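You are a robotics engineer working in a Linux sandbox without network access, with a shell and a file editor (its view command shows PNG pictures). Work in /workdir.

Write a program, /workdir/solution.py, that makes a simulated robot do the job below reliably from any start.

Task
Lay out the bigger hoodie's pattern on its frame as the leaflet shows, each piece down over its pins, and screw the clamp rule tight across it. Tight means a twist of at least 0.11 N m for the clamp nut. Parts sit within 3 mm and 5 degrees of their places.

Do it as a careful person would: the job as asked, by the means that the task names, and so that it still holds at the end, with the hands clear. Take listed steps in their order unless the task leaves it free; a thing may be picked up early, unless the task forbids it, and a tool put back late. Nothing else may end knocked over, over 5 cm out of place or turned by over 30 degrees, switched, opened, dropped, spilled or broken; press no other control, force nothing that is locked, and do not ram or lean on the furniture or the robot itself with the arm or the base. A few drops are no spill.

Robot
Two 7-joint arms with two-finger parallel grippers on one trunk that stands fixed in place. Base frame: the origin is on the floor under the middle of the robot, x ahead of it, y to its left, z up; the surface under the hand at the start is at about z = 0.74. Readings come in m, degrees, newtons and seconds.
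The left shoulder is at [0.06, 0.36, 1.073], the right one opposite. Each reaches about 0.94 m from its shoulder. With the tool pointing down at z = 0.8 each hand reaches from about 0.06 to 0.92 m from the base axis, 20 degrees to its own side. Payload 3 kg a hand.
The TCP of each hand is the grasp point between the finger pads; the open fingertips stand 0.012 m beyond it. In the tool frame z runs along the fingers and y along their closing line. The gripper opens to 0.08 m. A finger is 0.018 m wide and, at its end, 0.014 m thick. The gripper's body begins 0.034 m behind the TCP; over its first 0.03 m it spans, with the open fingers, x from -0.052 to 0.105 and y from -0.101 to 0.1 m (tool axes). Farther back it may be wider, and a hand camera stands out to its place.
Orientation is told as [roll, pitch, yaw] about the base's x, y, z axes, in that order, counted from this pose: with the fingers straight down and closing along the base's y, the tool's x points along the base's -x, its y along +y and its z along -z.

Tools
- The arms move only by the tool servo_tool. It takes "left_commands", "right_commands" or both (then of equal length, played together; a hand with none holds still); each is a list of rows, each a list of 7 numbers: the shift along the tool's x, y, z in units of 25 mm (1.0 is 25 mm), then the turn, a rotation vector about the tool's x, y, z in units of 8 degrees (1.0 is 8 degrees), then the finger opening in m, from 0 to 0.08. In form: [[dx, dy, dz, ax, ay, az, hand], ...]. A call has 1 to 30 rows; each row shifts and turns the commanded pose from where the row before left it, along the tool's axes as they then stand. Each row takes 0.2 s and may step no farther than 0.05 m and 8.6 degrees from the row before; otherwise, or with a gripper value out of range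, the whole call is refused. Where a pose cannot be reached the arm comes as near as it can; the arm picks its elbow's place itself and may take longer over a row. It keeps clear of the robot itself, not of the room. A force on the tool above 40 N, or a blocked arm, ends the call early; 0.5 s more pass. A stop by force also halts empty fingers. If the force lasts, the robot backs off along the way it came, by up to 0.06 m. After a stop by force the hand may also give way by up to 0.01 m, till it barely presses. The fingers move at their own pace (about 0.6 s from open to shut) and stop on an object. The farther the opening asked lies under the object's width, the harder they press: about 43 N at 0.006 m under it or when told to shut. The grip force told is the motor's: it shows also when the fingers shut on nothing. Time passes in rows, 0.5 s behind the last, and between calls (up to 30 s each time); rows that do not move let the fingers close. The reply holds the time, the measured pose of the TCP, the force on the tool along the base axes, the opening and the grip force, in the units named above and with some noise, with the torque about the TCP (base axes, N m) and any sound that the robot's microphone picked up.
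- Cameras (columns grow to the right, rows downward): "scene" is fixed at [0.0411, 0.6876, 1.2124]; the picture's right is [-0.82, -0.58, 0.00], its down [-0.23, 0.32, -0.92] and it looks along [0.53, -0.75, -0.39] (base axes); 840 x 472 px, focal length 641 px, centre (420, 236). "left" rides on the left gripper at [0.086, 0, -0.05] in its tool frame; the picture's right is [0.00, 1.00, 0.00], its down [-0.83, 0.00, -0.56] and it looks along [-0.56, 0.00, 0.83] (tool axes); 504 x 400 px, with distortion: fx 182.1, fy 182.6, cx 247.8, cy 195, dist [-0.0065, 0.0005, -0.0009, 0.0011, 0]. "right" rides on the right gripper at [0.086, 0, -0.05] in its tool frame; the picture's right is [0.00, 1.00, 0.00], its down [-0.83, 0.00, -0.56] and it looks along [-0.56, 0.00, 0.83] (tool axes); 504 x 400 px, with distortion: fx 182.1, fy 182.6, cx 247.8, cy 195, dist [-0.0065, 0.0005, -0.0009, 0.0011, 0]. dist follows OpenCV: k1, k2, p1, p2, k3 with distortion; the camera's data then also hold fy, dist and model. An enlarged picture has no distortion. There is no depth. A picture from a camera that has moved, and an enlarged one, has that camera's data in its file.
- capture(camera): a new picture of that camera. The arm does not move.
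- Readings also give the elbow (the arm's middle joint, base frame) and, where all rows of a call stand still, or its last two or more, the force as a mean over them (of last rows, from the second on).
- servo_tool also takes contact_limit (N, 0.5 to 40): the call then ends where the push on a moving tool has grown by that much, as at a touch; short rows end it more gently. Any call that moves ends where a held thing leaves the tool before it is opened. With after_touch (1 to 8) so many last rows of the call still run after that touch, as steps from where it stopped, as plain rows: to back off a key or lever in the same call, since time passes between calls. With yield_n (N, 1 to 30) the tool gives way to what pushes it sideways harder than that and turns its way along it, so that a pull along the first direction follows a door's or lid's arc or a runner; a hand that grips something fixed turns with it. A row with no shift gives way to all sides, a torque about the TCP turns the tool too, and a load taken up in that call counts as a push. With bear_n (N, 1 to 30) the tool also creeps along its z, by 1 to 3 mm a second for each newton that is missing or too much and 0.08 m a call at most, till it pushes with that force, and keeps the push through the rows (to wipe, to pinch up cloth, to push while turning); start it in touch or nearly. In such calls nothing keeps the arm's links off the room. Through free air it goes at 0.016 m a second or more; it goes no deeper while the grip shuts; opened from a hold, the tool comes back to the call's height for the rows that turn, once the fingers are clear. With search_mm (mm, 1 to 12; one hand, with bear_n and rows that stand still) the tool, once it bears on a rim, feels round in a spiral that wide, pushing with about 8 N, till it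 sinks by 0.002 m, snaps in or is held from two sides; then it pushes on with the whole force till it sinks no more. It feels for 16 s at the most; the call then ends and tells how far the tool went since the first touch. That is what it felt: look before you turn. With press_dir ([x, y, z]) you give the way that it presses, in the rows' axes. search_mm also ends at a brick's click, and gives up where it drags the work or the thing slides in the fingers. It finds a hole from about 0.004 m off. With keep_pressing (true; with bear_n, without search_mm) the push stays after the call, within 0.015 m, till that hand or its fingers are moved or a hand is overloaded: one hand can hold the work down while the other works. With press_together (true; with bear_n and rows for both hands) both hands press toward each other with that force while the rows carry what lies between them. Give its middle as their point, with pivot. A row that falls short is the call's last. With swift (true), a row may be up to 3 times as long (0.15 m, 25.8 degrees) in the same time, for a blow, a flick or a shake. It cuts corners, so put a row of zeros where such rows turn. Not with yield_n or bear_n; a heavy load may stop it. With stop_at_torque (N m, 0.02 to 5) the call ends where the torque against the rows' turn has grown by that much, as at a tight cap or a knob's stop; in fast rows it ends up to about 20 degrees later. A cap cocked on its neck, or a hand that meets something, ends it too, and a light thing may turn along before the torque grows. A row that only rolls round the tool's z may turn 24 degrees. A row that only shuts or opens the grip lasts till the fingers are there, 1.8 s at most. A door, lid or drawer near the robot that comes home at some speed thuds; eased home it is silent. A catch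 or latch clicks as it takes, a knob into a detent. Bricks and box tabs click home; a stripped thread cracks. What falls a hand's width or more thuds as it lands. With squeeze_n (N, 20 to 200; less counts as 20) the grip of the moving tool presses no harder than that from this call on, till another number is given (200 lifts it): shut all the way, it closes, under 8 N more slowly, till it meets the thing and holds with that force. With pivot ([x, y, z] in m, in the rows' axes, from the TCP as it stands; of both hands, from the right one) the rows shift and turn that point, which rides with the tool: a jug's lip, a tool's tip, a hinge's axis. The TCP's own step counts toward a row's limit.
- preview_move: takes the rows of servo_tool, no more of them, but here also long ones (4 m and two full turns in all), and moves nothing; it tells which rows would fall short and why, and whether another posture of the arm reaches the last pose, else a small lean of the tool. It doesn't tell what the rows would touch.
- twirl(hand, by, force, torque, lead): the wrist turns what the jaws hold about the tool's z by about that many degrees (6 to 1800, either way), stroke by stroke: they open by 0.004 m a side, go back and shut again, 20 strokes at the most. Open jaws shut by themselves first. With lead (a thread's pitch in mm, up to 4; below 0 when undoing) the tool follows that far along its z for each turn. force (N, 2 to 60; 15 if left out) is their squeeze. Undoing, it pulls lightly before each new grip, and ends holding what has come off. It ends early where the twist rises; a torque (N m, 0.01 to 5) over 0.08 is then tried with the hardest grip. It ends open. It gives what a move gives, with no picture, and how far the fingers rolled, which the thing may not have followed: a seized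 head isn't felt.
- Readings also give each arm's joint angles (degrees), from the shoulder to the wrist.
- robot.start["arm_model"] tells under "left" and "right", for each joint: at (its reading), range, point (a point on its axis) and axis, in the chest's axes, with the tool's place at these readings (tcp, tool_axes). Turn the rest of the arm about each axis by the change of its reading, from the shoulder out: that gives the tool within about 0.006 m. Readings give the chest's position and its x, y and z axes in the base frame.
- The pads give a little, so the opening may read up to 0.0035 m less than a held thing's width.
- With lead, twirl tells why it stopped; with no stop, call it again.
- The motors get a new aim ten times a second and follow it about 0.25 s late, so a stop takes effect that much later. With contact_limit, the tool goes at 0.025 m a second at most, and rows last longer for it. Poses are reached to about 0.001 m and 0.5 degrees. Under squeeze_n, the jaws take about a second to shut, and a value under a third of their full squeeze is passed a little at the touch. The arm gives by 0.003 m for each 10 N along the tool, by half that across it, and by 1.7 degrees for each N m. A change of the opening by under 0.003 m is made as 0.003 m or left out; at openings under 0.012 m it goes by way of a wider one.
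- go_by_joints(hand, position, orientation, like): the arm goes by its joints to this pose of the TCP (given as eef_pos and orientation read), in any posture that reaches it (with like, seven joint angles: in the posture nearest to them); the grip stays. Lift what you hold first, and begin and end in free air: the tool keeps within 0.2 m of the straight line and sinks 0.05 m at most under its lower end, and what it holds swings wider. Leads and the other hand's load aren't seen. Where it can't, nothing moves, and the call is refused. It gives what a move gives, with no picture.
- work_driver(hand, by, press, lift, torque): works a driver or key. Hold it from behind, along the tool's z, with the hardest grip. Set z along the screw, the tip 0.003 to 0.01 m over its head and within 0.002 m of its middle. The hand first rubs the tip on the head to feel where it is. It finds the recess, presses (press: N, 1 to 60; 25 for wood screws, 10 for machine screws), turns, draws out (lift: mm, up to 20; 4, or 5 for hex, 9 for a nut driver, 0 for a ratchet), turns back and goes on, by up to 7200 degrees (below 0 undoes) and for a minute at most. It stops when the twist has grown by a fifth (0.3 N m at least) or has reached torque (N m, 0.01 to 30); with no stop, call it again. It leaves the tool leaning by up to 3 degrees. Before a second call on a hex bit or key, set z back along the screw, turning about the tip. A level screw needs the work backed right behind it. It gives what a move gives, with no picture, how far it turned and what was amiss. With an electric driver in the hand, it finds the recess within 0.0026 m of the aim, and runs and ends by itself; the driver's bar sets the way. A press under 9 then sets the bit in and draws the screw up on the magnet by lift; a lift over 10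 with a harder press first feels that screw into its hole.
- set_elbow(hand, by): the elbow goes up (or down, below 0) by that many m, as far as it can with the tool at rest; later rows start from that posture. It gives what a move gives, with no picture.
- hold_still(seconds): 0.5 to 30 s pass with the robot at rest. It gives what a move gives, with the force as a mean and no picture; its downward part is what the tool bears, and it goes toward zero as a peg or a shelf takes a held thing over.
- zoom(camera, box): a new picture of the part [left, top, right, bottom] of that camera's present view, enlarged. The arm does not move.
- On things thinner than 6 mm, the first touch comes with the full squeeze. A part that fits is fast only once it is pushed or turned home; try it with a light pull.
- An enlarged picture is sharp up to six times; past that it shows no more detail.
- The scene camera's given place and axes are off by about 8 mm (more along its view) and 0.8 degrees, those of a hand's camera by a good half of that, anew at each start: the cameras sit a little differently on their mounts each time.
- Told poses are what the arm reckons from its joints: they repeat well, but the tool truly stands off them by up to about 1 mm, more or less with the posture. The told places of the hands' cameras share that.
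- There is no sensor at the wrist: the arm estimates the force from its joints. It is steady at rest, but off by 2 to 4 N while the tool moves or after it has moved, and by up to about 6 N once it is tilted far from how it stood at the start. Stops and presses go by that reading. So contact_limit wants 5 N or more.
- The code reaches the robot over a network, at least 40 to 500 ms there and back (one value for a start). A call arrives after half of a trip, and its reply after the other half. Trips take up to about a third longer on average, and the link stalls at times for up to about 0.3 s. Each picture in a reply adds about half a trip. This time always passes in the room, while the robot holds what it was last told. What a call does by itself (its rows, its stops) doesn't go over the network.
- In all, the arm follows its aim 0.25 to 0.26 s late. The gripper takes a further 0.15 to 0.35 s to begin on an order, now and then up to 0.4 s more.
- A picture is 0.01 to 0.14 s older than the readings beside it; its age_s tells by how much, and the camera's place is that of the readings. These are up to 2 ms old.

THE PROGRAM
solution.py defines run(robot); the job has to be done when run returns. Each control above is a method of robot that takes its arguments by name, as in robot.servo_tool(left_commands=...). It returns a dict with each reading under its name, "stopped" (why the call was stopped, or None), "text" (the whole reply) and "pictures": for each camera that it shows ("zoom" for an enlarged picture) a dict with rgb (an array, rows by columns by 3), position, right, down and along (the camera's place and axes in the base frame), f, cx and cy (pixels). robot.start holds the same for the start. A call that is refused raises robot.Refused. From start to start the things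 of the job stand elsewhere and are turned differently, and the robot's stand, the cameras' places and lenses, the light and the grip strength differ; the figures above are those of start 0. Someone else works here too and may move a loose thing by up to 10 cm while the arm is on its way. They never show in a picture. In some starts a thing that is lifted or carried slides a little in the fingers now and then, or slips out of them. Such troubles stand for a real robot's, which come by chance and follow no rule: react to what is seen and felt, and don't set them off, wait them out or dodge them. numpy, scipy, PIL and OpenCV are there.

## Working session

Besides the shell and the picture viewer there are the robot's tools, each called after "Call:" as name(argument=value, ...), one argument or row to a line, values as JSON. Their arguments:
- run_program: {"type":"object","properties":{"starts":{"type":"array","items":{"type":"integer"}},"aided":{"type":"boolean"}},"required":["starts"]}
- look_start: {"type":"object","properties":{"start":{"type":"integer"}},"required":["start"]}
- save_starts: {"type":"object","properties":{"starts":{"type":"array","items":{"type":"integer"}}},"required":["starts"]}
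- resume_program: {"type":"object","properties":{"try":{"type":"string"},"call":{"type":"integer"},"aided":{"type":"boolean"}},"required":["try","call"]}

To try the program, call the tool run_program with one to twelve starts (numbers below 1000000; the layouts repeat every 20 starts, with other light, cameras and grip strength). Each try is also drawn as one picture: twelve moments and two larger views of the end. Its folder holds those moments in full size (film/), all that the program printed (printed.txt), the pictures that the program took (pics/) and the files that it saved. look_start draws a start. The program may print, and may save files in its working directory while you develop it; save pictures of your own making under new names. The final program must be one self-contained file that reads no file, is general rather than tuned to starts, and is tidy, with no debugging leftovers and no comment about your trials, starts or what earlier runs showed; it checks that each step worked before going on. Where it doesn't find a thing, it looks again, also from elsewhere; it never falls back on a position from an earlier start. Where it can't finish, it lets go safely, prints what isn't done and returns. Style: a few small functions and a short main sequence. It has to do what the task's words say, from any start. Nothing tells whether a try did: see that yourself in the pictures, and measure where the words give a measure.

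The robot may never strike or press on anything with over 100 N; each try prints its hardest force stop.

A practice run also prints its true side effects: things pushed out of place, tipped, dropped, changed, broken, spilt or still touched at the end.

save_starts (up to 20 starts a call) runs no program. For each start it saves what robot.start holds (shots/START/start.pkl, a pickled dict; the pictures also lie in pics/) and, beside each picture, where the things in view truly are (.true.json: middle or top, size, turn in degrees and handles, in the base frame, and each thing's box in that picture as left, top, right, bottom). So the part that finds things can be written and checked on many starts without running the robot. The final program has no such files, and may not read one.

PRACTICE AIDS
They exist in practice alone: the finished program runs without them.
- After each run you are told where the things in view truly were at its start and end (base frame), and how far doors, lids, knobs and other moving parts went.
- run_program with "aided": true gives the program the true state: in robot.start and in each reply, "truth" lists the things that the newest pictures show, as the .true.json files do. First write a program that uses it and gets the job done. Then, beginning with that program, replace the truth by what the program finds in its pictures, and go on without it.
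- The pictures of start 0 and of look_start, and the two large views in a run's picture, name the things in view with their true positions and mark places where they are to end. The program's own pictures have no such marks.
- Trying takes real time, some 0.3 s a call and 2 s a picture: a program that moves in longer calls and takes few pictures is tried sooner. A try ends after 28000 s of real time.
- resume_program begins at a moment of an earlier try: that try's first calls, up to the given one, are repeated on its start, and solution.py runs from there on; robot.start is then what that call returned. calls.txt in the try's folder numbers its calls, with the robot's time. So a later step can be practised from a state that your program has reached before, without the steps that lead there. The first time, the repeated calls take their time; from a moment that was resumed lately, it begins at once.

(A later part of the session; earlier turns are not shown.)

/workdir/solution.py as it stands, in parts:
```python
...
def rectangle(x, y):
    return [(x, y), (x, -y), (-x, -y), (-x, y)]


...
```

```bash
cd /workdir && sed -n 1020,1253p solution.py; ls runs/039_start108/pics | head -20; ls runs/039_start108/pics | wc -l; cat runs/039_start108/pics/$(ls runs/039_start108/pics | grep json | sed -n 10p)
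```

```text
# ---------------------------------------------------------------- handling the parts

def pick(bench, arm, part, hold, grip):
    """Takes a part and lifts it; tells whether it is in the fingers."""
    arm.opening, view = hold.width + 9 * MM, None
    for stand_off, tolerance in [(1.5 * HOVER, 10), (6 * MM, 4)]:
        expected, goal = part.T, backed(part.T @ grip, stand_off)
        if view is None:
            there = bench.travel(arm, goal)
        else:
            there = arm.move(backed(goal, 15 * MM)) and arm.move(goal, step=4 * MM, contact_limit=12)
        if not (there and (view := bench.track(arm, part, view)) and within(part.T, expected, tolerance, 10)):
            return False
    arm.settle(part.T @ grip, contact_limit=12)
    if not within(arm.T, part.T @ grip, 1.5, 1.5):
        return False
    arm.load, arm.held, arm.span = part, inv(arm.T) @ part.T, hold.width
    arm.held[1, 3] *= part.model is not CLAMP_RULE
    arm.range = np.linalg.norm((inv(arm.mount @ arm.correction) @ arm.held)[:3, 3])
    arm.set_opening(0)
    return holds(arm) and arm.move(raised(arm.aim, 15 * MM), step=5 * MM)


def holds(arm):
    return arm.load is not None and 0.7 * arm.span - MM < arm.width < arm.span + 2.5 * MM


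def measure_load(arm):
    """Measures how the part sits in the fingers; tells whether it is still there."""
    part, guess = arm.load, arm.T @ arm.held
    view = arm.look(guess[:3, 3], part.model.radius + 0.01)
    # The rule's ends are out of sight, so the picture tells neither its distance nor its place along its length.
    doubt, trust = ((2, 0.02, 2, 0.02, 5, 1), 0) if part.model is CLAMP_RULE else ((2, 5), 0.5)
    T, quality = best_fit(part.model, [guess], [view], doubt, (2, 4, 7))
    ray = T[:3, 3] - view.T[:3, 3]
    if quality > 0.55:
        part.T = pose(ray * (arm.range / np.linalg.norm(ray) - 1) * (1 - trust)) @ T
        arm.held = inv(arm.T) @ part.T
    return quality > 0.55 and holds(arm)


def let_go(arm):
    """Opens the fingers a little and draws the hand back."""
    if arm.load:
        arm.load.T = arm.T @ arm.held
        arm.set_opening(arm.span + 6 * MM)
    arm.load = None
    arm.move(backed(arm.aim, HOVER), step=0.015)


def align(bench, arm, target, tolerance):
    """Brings the held part to a pose in the frame's axes, watching both; tells whether it is there."""
    part, underside = arm.load, arm.load.model.shapes[1]
    for _ in range(4):
        arm.settle(bench.frame @ target @ inv(arm.held))
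        if not (measure_load(arm) and bench.track_frame(arm, part.solids())):
            return False
        miss = np.abs(carry(inv(bench.frame) @ part.T, underside) - carry(target, underside)).max(0)
        if miss[:2].max() < tolerance:
            return True
    return miss[:2].max() < 2 * tolerance


def put(bench, arm, seat):
    """Carries the held part to its seat and lowers it over its pins or studs; tells whether it went down."""
    def above_seat():
        return (inv(bench.frame @ seat) @ arm.T @ arm.held)[2, 3]

    hover, height = raised(seat, HOVER), (STUD if seat[2, 3] else PIN) - seat[2, 3] + 3 * MM
    if not (bench.travel(arm, bench.frame @ hover @ inv(arm.held)) and align(bench, arm, hover, 4 * MM)):
        return False
    for _ in range(3):
        if not align(bench, arm, raised(seat, height), 0.7 * MM):
            return False
        above = arm.aim
        if not arm.move(raised(above, -height), step=1.5 * MM, contact_limit=9) and holds(arm) and above_seat() > MM:
            arm.feel_down()
        if above_seat() < 2 * MM:
            return True
        arm.move(above, step=5 * MM)
    return False


def free_spots(bench, things, near):
    """The roomiest spots on the mat or the table; of those with room enough, the ones near a place."""
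    grid = product(np.arange(-0.17, 0.07, 0.02), np.arange(-0.42, 0.43, 0.02), [-BOARD])
    spots = carry(bench.site, np.array(list(grid)))
    room = np.min([solid.distances(spots + (0, 0, 3 * MM)).max(1) for solid in things], axis=0)
    return spots[np.argsort(np.linalg.norm(spots - near, axis=1) / 20 - np.minimum(room, 0.07))[:60]]


def set_aside(bench, arm):
    """Lowers the held part onto a free spot, as upright as the hand can hold it."""
    model, obstacles, things = arm.load.model, bench.obstacles(but=arm.load), bench.solids(but=arm.load) + bench.cloth
    upright, plans = righted(model, arm.held) @ pose(-arm.held[:3, 3]) @ arm.held, []
    for spot, yaw in product(free_spots(bench, things, arm.T[:3, 3]), range(0, 360, 45)):
        T = pose(spot, (0, 0, yaw)) @ upright
        floors = bench.floors(carry(T, model.shapes[1] * 1.3))
        T = raised(T, floors.max() - lowest(T, model.points))
        goal = T @ inv(arm.held)
        if gaps(placed(T, model.solids), things).min() > 4 * MM:
            cost = crowding(bench, goal, arm.span + 6 * MM, obstacles) + arm.strain(goal) + np.ptp(floors) / (4 * MM)
            plans.append(Plan(cost, arm, [goal]))
    if plan := first_reachable(bench, plans):
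        bench.travel(arm, raised(plan.poses[0], 8 * MM))
    arm.move(raised(arm.aim, -bench.clearance(model, arm.T @ arm.held) - MM), step=1.5 * MM, contact_limit=7)


def carry_out(bench, part, plan):
    """Moves a part as planned and looks at it; tells whether it was seen, and whether it lies on its seat."""
    arm = plan.arm
    down = pick(bench, arm, part, plan.hold, plan.grip) and plan.seating is not None and put(bench, arm, plan.seating)
    if not down and holds(arm):
        set_aside(bench, arm)
    let_go(arm)
    view = bench.track(arm, part)
    if tilt_of(arm.T @ DOWN) > 20:
        bench.reset(arm)
    if not (down and bench.track_frame(arm, part.solids())):
        bench.check_frame()
    seen = view is not None
    return seen, seen and down and view.shows(part.T, bench.frame @ plan.seating, 2, 8 if part.model is CLAMP_NUT else 3)


def lay(bench, step):
    """Lays the nearest part that a step takes, trying other grips and looking for it anew until it lies on its seat."""
    (model, seat), failed = STEPS[step], []
    for attempt in range(14):
        parts = [part for part in bench.loose if part.model is model]
        part = min(parts, key=lambda part: np.linalg.norm((part.T - bench.frame @ seat)[:3, 3]))
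        plan = plan_laying(bench, part, seat, failed) or plan_shifting(bench, part, failed)
        if plan is None:
            bench.find_again(part, 0.1)
            for arm in bench.arms:
                bench.reset(arm)
            continue
        failed.append((plan.arm, plan.poses[0]))
        seen, seated = carry_out(bench, part, plan)
        if seated:
            bench.loose.remove(part)
            bench.laid[step] = Part(model, plan.seating)
            return
        if not seen or attempt > 1:
            bench.find_again(part, 0.1 * (attempt > 1))
    raise Stuck(f"the {model.name} is not laid")


def lay_out(bench, steps):
    """Lays the pieces that are not on their seats, in the leaflet's order, until all are seen there together."""
    for _ in range(4):
        for step in steps:
            if step not in bench.laid:
                lay(bench, step)
        if bench.inspect(steps):
            return
    raise Stuck("the pieces do not stay on their pins")


# ---------------------------------------------------------------- clamping

def measure_nut(bench, arm, nut):
    """Measures how high a nut sits on its stud; tells whether it was seen there."""
    bench.track_frame(arm)
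    guess = bench.frame @ nut.T
    view = arm.look(guess[:3, 3] + (0, 0, NUT / 2), 0.02)
    T, quality = best_fit(CLAMP_NUT, [raised(guess, rise * MM) for rise in (-2, 0, 2, 4, 6)], [view], (2, 3))
    eye, spot = carry(inv(bench.frame), np.array([view.T[:3, 3], T[:3, 3]]))
    ray = spot - eye
    spot = eye + ray * ((nut.T[:3, 3] - eye)[:2] @ ray[:2]) / (ray[:2] @ ray[:2])
    if seen := quality > 0.6 and np.linalg.norm((spot - nut.T[:3, 3])[:2]) < 2 * MM:
        nut.T = raised(nut.T, spot[2] - nut.T[2, 3])
    return seen


def turn_nut(bench, nut, gap=None):
    """Screws a nut down to a gap above the rule or, given none, until it is tight."""
    arm, hold = bench.arms[int(nut.T[1, 3] < 0)], CLAMP_NUT.holds[0]
    arm.opening, yaw, tight = hold.width + 10 * MM, 25 - 65 * arm.sign, False
    for _ in range(10):
        grip = pose(angles=(0, 0, yaw - yaw_of(nut.T))) @ grips(hold)[0]
        if not (bench.travel(arm, backed(bench.frame @ nut.T @ grip, 20 * MM)) and measure_nut(bench, arm, nut)):
            bench.check_frame()
            yaw -= 15 * arm.sign
            continue
        height = nut.T[2, 3] - PLATE - RULE
        if tight and height < 2 * MM or gap and height < gap + 0.3 * MM:
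            return
        arm.move(bench.frame @ nut.T @ grip, step=4 * MM, contact_limit=12)
        arm.settle(bench.frame @ nut.T @ grip, contact_limit=12)
        turns, tight = arm.twirl(np.clip((height - (gap or -PITCH)) / PITCH, 0.3, 3))
        nut.T = raised(nut.T, -turns * PITCH)
        arm.move(backed(arm.aim, 20 * MM))
    raise Stuck("a clamp nut does not go down on its stud")


def clamp(bench):
    """Tightens the nuts in turn until they give no more; one alone would lever the rule's far end up."""
    left, right = bench.laid[LEFT_NUT], bench.laid[RIGHT_NUT]
    turn_nut(bench, left, gap=0.8 * MM)
    turn_nut(bench, right)
    for nut in (left, right) * 3:
        before = nut.T[2, 3]
        turn_nut(bench, nut)
        if nut is right and before - nut.T[2, 3] < 0.4 * MM:
            return
    raise Stuck("the clamp nuts do not stay tight")


def withdraw(bench):
    """Puts down whatever a hand still holds and takes both hands clear."""
    for arm in bench.arms:
        with suppress(bench.robot.Refused):
            if holds(arm):
                set_aside(bench, arm)
                let_go(arm)
            bench.park(arm)


def run(robot):
    bench, tight = Bench(robot), False
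    try:
        bench.survey()
        lay_out(bench, PIECES)
        for step in (RULE_STEP, LEFT_NUT, RIGHT_NUT):
            lay(bench, step)
        clamp(bench)
        tight = True
        lay_out(bench, UNCOVERED)
        print("Done: the pattern is laid out and the clamp rule is screwed tight.")
    except Exception as trouble:
        undone = [f"lay the {model.name}" for step, (model, _) in enumerate(STEPS) if step not in bench.laid]
        print(f"Stopped: {trouble}. Not done: {', '.join(undone + ['screw the clamp rule tight'] * (not tight))}.")
    withdraw(bench)
000_left.json
000_left.png
000_right.json
000_right.png
000_scene.json
000_scene.png
004_zoom.json
004_zoom.png
005_zoom.json
005_zoom.png
007_zoom.json
007_zoom.png
010_zoom.json
010_zoom.png
013_zoom.json
013_zoom.png
015_zoom.json
015_zoom.png
018_zoom.json
018_zoom.png
802
{"position": [0.3579, 0.0667, 0.9248], "right": [0.0007, 0.8653, -0.5013], "down": [0.8278, 0.2807, 0.4857], "along": [0.561, -0.4153, -0.7161], "f": 264.4, "cx": 220.2, "cy": 265.4, "age_s": 0.032}
```

```bash
cd /workdir && for d in runs/039_*; do echo "$d: $(awk '{print $4}' $d/calls.txt | sort | uniq -c | tr '\n' ' ' | tr -s ' ') end $(tail -1 $d/calls.txt)"; done
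```

```text
runs/039_start100:  20 preview_move 509 servo_tool 7 twirl 283 zoom  end 819 1455.8 s servo_tool
runs/039_start102:  27 preview_move 486 servo_tool 7 twirl 278 zoom  end 798 1410.7 s servo_tool
runs/039_start103:  19 preview_move 545 servo_tool 7 twirl 291 zoom  end 862 1530.1 s servo_tool
runs/039_start104:  20 preview_move 524 servo_tool 7 twirl 323 zoom  end 874 1358.5 s servo_tool
runs/039_start105:  2 go_by_joints 29 preview_move 548 servo_tool 7 twirl 299 zoom  end 885 1384.8 s servo_tool
runs/039_start106:  22 preview_move 560 servo_tool 7 twirl 301 zoom  end 890 1681.9 s servo_tool
runs/039_start108:  1 go_by_joints 194 preview_move 598 servo_tool 7 twirl 398 zoom  end 1198 1981.5 s servo_tool
runs/039_start110:  19 preview_move 470 servo_tool 7 twirl 275 zoom  end 771 1519.6 s servo_tool
runs/039_start112:  3 go_by_joints 28 preview_move 651 servo_tool 7 twirl 366 zoom  end 1055 1584.0 s servo_tool
runs/039_start114:  1 go_by_joints 23 preview_move 542 servo_tool 7 twirl 311 zoom  end 884 1387.6 s servo_tool
runs/039_start117:  24 preview_move 564 servo_tool 7 twirl 310 zoom  end 905 1569.9 s servo_tool
runs/039_start119:  2 go_by_joints 19 preview_move 533 servo_tool 7 twirl 304 zoom  end 865 1458.9 s servo_tool
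```

```bash
cd /workdir && cat > tmp/segs.py <<'E'
import sys,glob
for d in sorted(glob.glob('runs/039_*')):
    L=[l.split() for l in open(d+'/calls.txt')]
    groups=[];prev=None
    for n,t,_,k in L:
        if k=='preview_move' and prev!='preview_move': groups.append([int(n),0,0])
        if groups:
            groups[-1][1]+=k=='servo_tool'; groups[-1][2]+=k=='zoom'
        prev=k
    print(d[-3:],len(groups),' '.join(f"{a}:{b}/{c}" for a,b,c in groups))
E
python3 tmp/segs.py; ls runs/039_start108/film; ls runs/039_start108/pics | sed -n 18,30p
```

```text
100 20 128:18/8 155:17/8 181:19/8 209:20/8 238:19/8 266:7/6 280:17/8 306:12/8 327:17/8 353:26/10 390:21/8 420:21/10 452:27/10 490:16/8 515:32/12 560:14/8 583:21/25 630:30/10 671:20/8 700:72/40
102 20 128:16/8 153:16/8 178:16/8 203:19/8 231:20/8 260:16/8 285:24/8 318:15/8 342:23/10 376:5/5 387:19/8 415:25/8 449:18/8 476:13/8 498:18/8 525:21/10 557:18/25 601:23/12 637:17/8 670:81/40
103 19 125:21/10 157:19/8 185:20/8 214:20/8 243:28/12 284:18/10 313:20/8 342:21/8 372:34/12 419:25/8 453:21/8 483:20/8 512:24/10 547:17/8 573:23/10 607:27/27 662:26/12 701:20/8 730:81/44
104 20 164:18/8 191:24/8 224:19/8 252:17/8 278:18/8 305:20/8 334:17/8 360:16/8 385:14/6 406:31/14 452:15/8 476:25/10 512:24/10 547:12/8 568:21/10 600:15/8 624:15/25 665:35/22 723:21/8 753:70/44
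105 24 129:13/8 151:21/10 183:1/0 190:19/8 218:20/8 247:15/8 271:33/14 319:20/8 348:20/8 377:15/8 401:22/10 434:20/8 463:21/8 493:27/12 533:26/10 570:28/14 613:4/3 621:17/25 664:14/8 687:10/2 700:7/2 711:8/3 724:21/10 756:82/40
106 22 127:20/8 156:21/8 186:18/8 213:17/10 241:13/6 261:16/8 286:13/8 308:16/8 333:22/8 364:22/10 397:21/10 429:16/8 454:23/8 486:25/8 520:30/12 563:16/8 588:28/14 631:18/6 656:22/25 704:22/8 735:19/8 763:80/40
108 28 176:18/8 203:15/8 227:19/8 255:15/8 279:16/8 304:16/8 329:20/8 358:18/10 387:18/8 414:23/10 448:18/8 475:22/10 508:25/14 548:16/10 575:31/14 621:19/25 666:15/8 690:19/8 718:6/2 727:7/2 738:6/3 748:8/7 764:10/9 846:10/7 864:8/7 882:42/40 965:8/7 1033:68/40
110 19 127:19/8 155:20/8 184:21/10 216:20/8 245:19/8 273:20/8 302:13/8 324:17/8 350:16/8 375:17/8 401:14/8 424:15/8 448:17/8 474:13/8 496:18/8 523:20/25 569:36/14 620:16/8 645:77/42
112 28 159:21/8 189:19/8 217:21/8 247:18/8 274:15/8 298:19/8 326:21/8 356:23/10 390:25/10 426:23/8 458:23/10 492:25/10 528:20/8 557:13/7 578:9/2 590:41/41 674:9/2 686:9/4 701:26/12 740:26/10 777:13/3 794:7/4 806:17/25 849:18/8 876:7/2 886:8/2 898:17/8 924:84/40
114 23 178:29/10 218:20/8 247:26/10 284:13/8 306:17/8 332:19/8 360:15/8 384:18/8 411:22/8 442:22/8 473:18/8 500:14/8 523:20/10 554:22/8 585:15/8 609:18/25 653:24/8 686:11/2 700:8/2 711:16/8 736:7/2 746:9/4 761:76/40
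117 24 128:15/7 151:3/3 158:7/5 171:16/8 196:11/8 216:21/10 248:17/8 274:16/8 299:12/6 318:22/8 349:29/12 391:22/8 422:17/8 448:24/8 481:17/6 505:19/10 535:20/10 566:17/8 592:25/8 626:21/8 656:19/25 701:22/12 736:26/12 775:83/40
119 19 141:23/8 173:17/8 199:25/12 237:19/8 265:22/8 296:21/8 326:15/8 350:22/8 381:16/8 406:44/25 478:22/8 509:18/8 536:22/10 569:17/8 595:20/10 626:18/25 670:22/12 705:26/10 742:76/40
00_0s.png
01_52s.png
02_114s.png
03_179s.png
04_284s.png
05_440s.png
06_675s.png
07_832s.png
08_1028s.png
09_1266s.png
10_1610s.png
11_1982s.png
015_zoom.png
018_zoom.json
018_zoom.png
022_zoom.json
022_zoom.png
023_zoom.json
023_zoom.png
025_zoom.json
025_zoom.png
028_zoom.json
028_zoom.png
031_zoom.json
031_zoom.png
```

View /workdir/runs/039_start108/film.png

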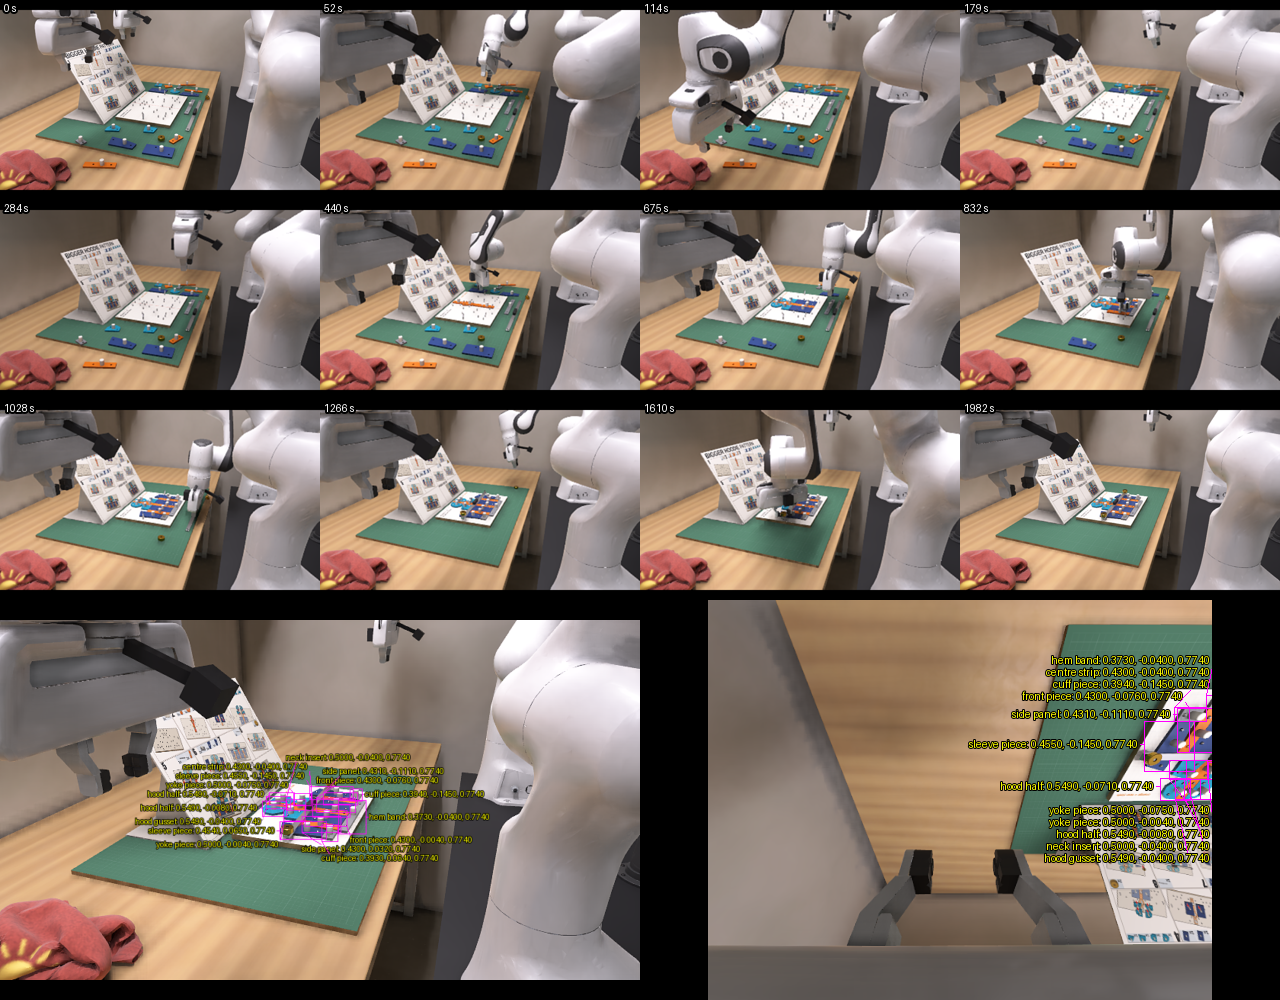

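View /workdir/runs/039_start112/film.png

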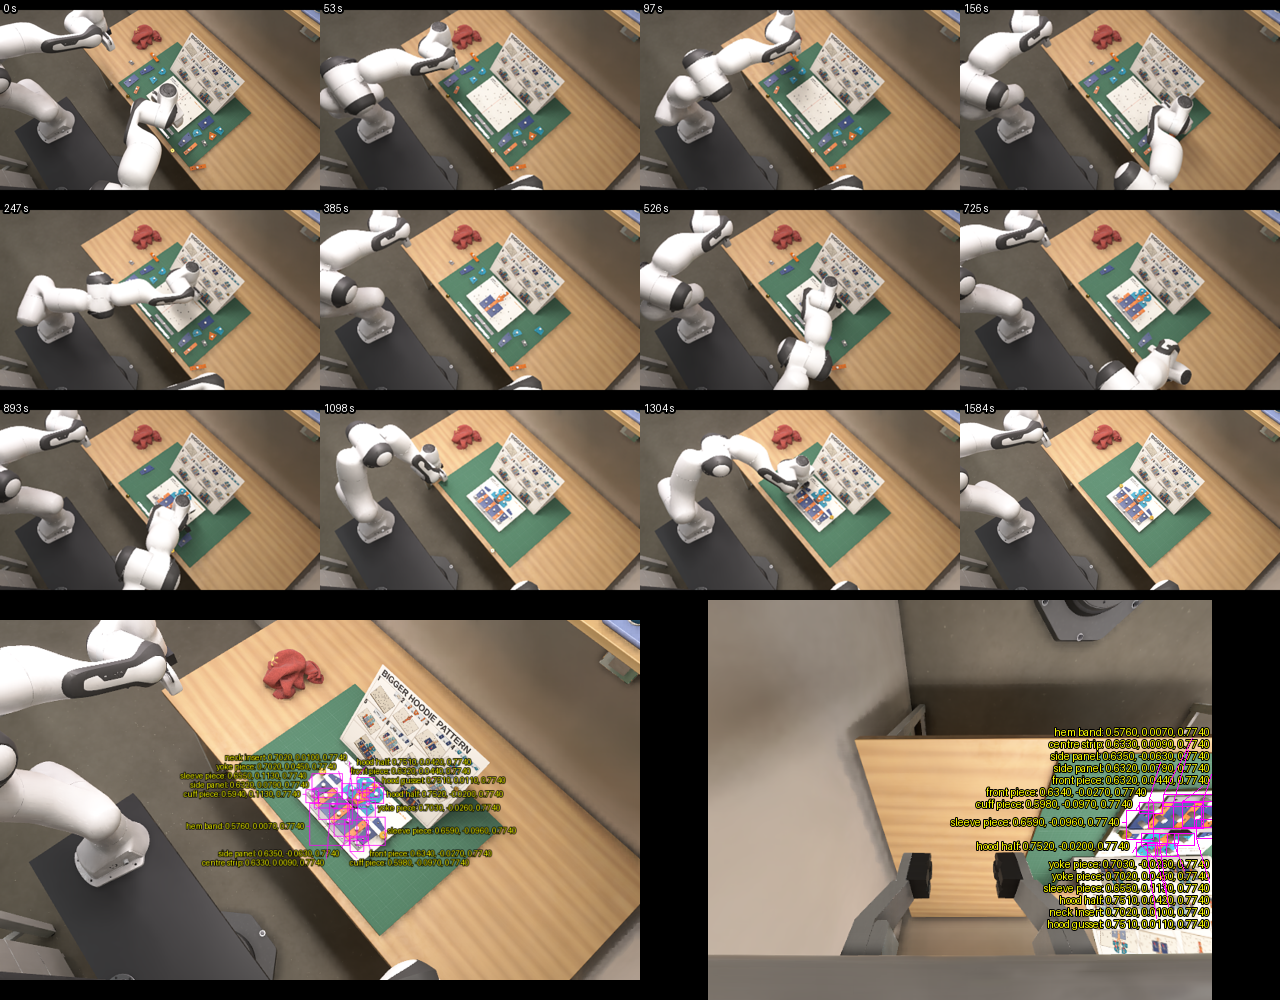

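```bash
cd /workdir && cat > tmp/sheet_range.py <<'E'
import sys,glob,os,json
from PIL import Image,ImageDraw
def sheet(d,a,b,out,cols=10,S=160,maxn=70):
    L=[l.split() for l in open(d+'/calls.txt')]
    zs=[int(n) for n,t,_,k in L if k=='zoom']
    fs=sorted(glob.glob(d+'/pics/*_zoom.png'),key=lambda f:int(os.path.basename(f).split('_')[0]))
    assert len(zs)==len(fs),(len(zs),len(fs))
    sel=[(n,f) for n,f in zip(zs,fs) if a<=n<=b][:maxn]
    rows=-(-len(sel)//cols)
    im=Image.new('RGB',(cols*S,rows*S))
    dr=ImageDraw.Draw(im)
    for i,(n,f) in enumerate(sel):
        p=Image.open(f).convert('RGB'); p.thumbnail((S,S))
        im.paste(p,(i%cols*S,i//cols*S)); dr.rectangle((i%cols*S,i//cols*S,i%cols*S+30,i//cols*S+11),fill='black'); dr.text((i%cols*S+1,i//cols*S),str(n),fill='yellow')
    im.save(out); print(out,len(sel))
if __name__=='__main__':
    sheet(sys.argv[1],int(sys.argv[2]),int(sys.argv[3]),sys.argv[4])
E
python3 tmp/sheet_range.py runs/039_start108 718 925 tmp/r108a.png; python3 tmp/sheet_range.py runs/039_start108 926 1060 tmp/r108b.png; python3 tmp/sheet_range.py runs/039_start112 557 740 tmp/r112a.png;  python3 tmp/sheet_range.py runs/039_start112 770 925 tmp/r112b.png; sed -n 880,1020p solution.py
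```

```text
tmp/r108a.png 58
tmp/r108b.png 26
tmp/r112a.png 68
tmp/r112b.png 55
                    if not part and (any(shift) or len(wanted) < 4):
                        radius = max(0.09, *(model.radius + 0.03 for model in wanted))
                        other = self.look_for_new(self.overlook(tile, shift, yaw), places[0], radius, foot)
                        part = self.identify(arm, other, places[0], set(wanted), True, demand)
                    if not part:
                        junk.append(places[0])
                        continue
                    self.loose.append(part)
                    part.explain(view)
                    wanted.remove(part.model)
                    if not wanted:
                        return
        raise Stuck("not to be seen: " + ", ".join(model.name for model in wanted))

    def find_again(self, part, around=0.0):
        """Forgets where a part and those around it were, and looks for them anew."""
        near = [other for other in self.loose if np.linalg.norm((other.T - part.T)[:2, 3]) <= around]
        self.loose = [other for other in self.loose if other not in near]
        self.find([other.model for other in near], part.T[:3, 3])

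    def track(self, arm, part, earlier=None):
        """Measures a part that should be about where it was; gives the picture, or None if it is not there."""
        model, turn = part.model, pose(-part.T[:3, 3]) @ part.T
        view = arm.look(part.T[:3, 3], model.radius + 0.025, self.solids(but=part) + placed(self.frame, POSTS))
        _, guess = search(model, view, np.r_[part.T[:2, 3], lowest(part.T, model.points)], 0.012,
                          [pose(angles=(0, 0, yaw)) @ turn for yaw in range(-6, 7, 2)])[0]
        T, quality = fit_either_way_up(model, [part.T, guess], [view], (4, 6))
        if quality < 0.55:
            return None
        if earlier and view.shows(T, part.T, 2.5, 8):
            T, _ = best_fit(model, [part.T], [view, earlier], (4, 6))
        T = view.slid(T, max(-self.clearance(model, T) - 2 * MM, 0))
        part.T = T @ pose(angles=(0, 0, yaw_of(inv(T) @ part.T))) if model is CLAMP_NUT else T
        return view

    def still_seated(self, arm, part):
        seat = self.frame @ part.T
        view = arm.look(seat[:3, 3], part.model.radius + 0.01, self.solids(but=part) + placed(self.frame, POSTS))
        T, quality = best_fit(part.model, [seat], [view], (2, 3))
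        return quality > 0.5 and view.shows(T, seat, 3, 5)

    def inspect(self, steps):
        """Tells whether these steps' pieces are on their seats; those that no picture shows there are looked for."""
        for (_, _, shift, yaw), side in product(SWEEPS, (-1, 1)):
            arm = self.overlook(carry(self.site, np.array([0, 0.1 * side, 0])), shift, yaw)
            if not self.track_frame(arm):
                self.find_frame(arm)
            steps = [step for step in steps if not self.still_seated(arm, self.laid[step])]
            if not steps:
                return True
        strays = [self.laid.pop(step) for step in steps]
        self.find([part.model for part in strays], carry(self.frame, strays[0].T[:3, 3]))
        return False


# ---------------------------------------------------------------- choosing grips

@dataclass
class Plan:
    cost: float
    arm: Arm
    poses: list                                 # of the tool, where it takes the part or lets it go
    hold: Hold = None
    grip: np.ndarray = None                     # the tool's pose in the part's axes
    seating: np.ndarray = None                  # the part's pose on the frame; None if it is only to be set aside


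def grips(hold, leans=(0,), depth=6):
    """Tool poses, in the part's axes, with the fingertips so many mm past the middle of a hold."""
    tool = pose((0, 0, TIP - depth * MM)) @ DOWN
    return [hold.T @ pose(angles=(0, lean, yaw)) @ tool for lean in leans for yaw in range(0, 360, hold.step)]


def backed(T, by):
    return T @ pose((0, 0, -by))


def crowding(bench, T, opening, obstacles):
    """What it costs to bring the hand to a pose, by how near it comes to things; infinite where it would touch."""
    hand = placed(T, hand_solids(opening) + [CAMERA])
    near = gaps(hand, obstacles)
    soft = np.clip(1 - gaps(hand, bench.cloth) / 0.01, 0, None).sum() if bench.cloth else 0
    return np.inf if near.min() < MM else ((MM / near) ** 2).sum() + soft / 2


def first_reachable(bench, plans):
    """The cheapest plan that its arm can follow, or None."""
    plans = sorted((plan for plan in plans if plan.cost < 15), key=lambda plan: plan.cost)[:500]
    while plans:
        best = plans[0]
        bench.make_room(best.arm)
        if best.arm.reaches([goal for T in best.poses for goal in (backed(T, HOVER), T, backed(T, HOVER))]):
            return best
        plans = [plan for plan in plans
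                 if plan.arm is not best.arm or not all(within(A, B, 25, 15) for A, B in zip(plan.poses, best.poses))]
    return None


def free_grips(bench, part, hold, failed, **options):
    """(cost, arm, grip) of the ways to take a part at a hold; those like the ones that failed cost more."""
    around = bench.obstacles(but=part) + part.solids()
    for grip in grips(hold, **options):
        T = part.T @ grip
        if tilt_of(T @ DOWN) < LEAN and (cost := crowding(bench, T, hold.width + 9 * MM, around)) < 10:
            for arm in bench.arms:
                yield cost + arm.strain(T) + sum(arm is a and within(T, tried, 15, 25) for a, tried in failed), arm, grip


def righted(model, held):
    """The tool's axes in which a held part stands as upright on a floor as the hand allows."""
    turn = Rotation.align_vectors([[0, 0, 1]], [(DOWN @ held)[:3, 2]])[0].as_rotvec()
    hand = np.vstack([solid.points for solid in hand_solids(0.03) + [CAMERA]])
    for share in np.linspace(1, 0, 41):
        T = twist(np.r_[0, 0, 0, turn * share]) @ DOWN
        if tilt_of(T @ DOWN) < LEAN and lowest(T, hand) > lowest(T @ held, model.points) + 2.5 * MM:
            break
    return T


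def plan_laying(bench, part, seat, failed):
    """How to take a part by its handle straight to its seat, or None."""
    hold, others, plans = part.model.holds[0], bench.obstacles(but=part), []
    for cost, arm, grip in free_grips(bench, part, hold, failed):
        for seating in twins(part.model, seat):
            goal = bench.frame @ seating @ grip
            total = cost + crowding(bench, goal, hold.width + 6 * MM, others) + arm.strain(goal)
            plans.append(Plan(total, arm, [part.T @ grip, goal], hold, grip, seating))
    return first_reachable(bench, plans)


def plan_shifting(bench, part, failed):
    """How to take a part that is hemmed in or overturned, so as to right it in a better place, or None."""
    plans = []
    for hold, depth in product(part.model.holds, (6, 4, 2)):
        for cost, arm, grip in free_grips(bench, part, hold, failed, leans=range(-170, 181, 10), depth=depth):
            askew = tilt_of(righted(part.model, inv(grip)) @ inv(grip))
            total = cost + (askew / 35) ** 2 + tilt_of(grip @ DOWN) / 200 + (6 - depth) / 4
            plans.append(Plan(total, arm, [part.T @ grip], hold, grip))
    return first_reachable(bench, plans)
```

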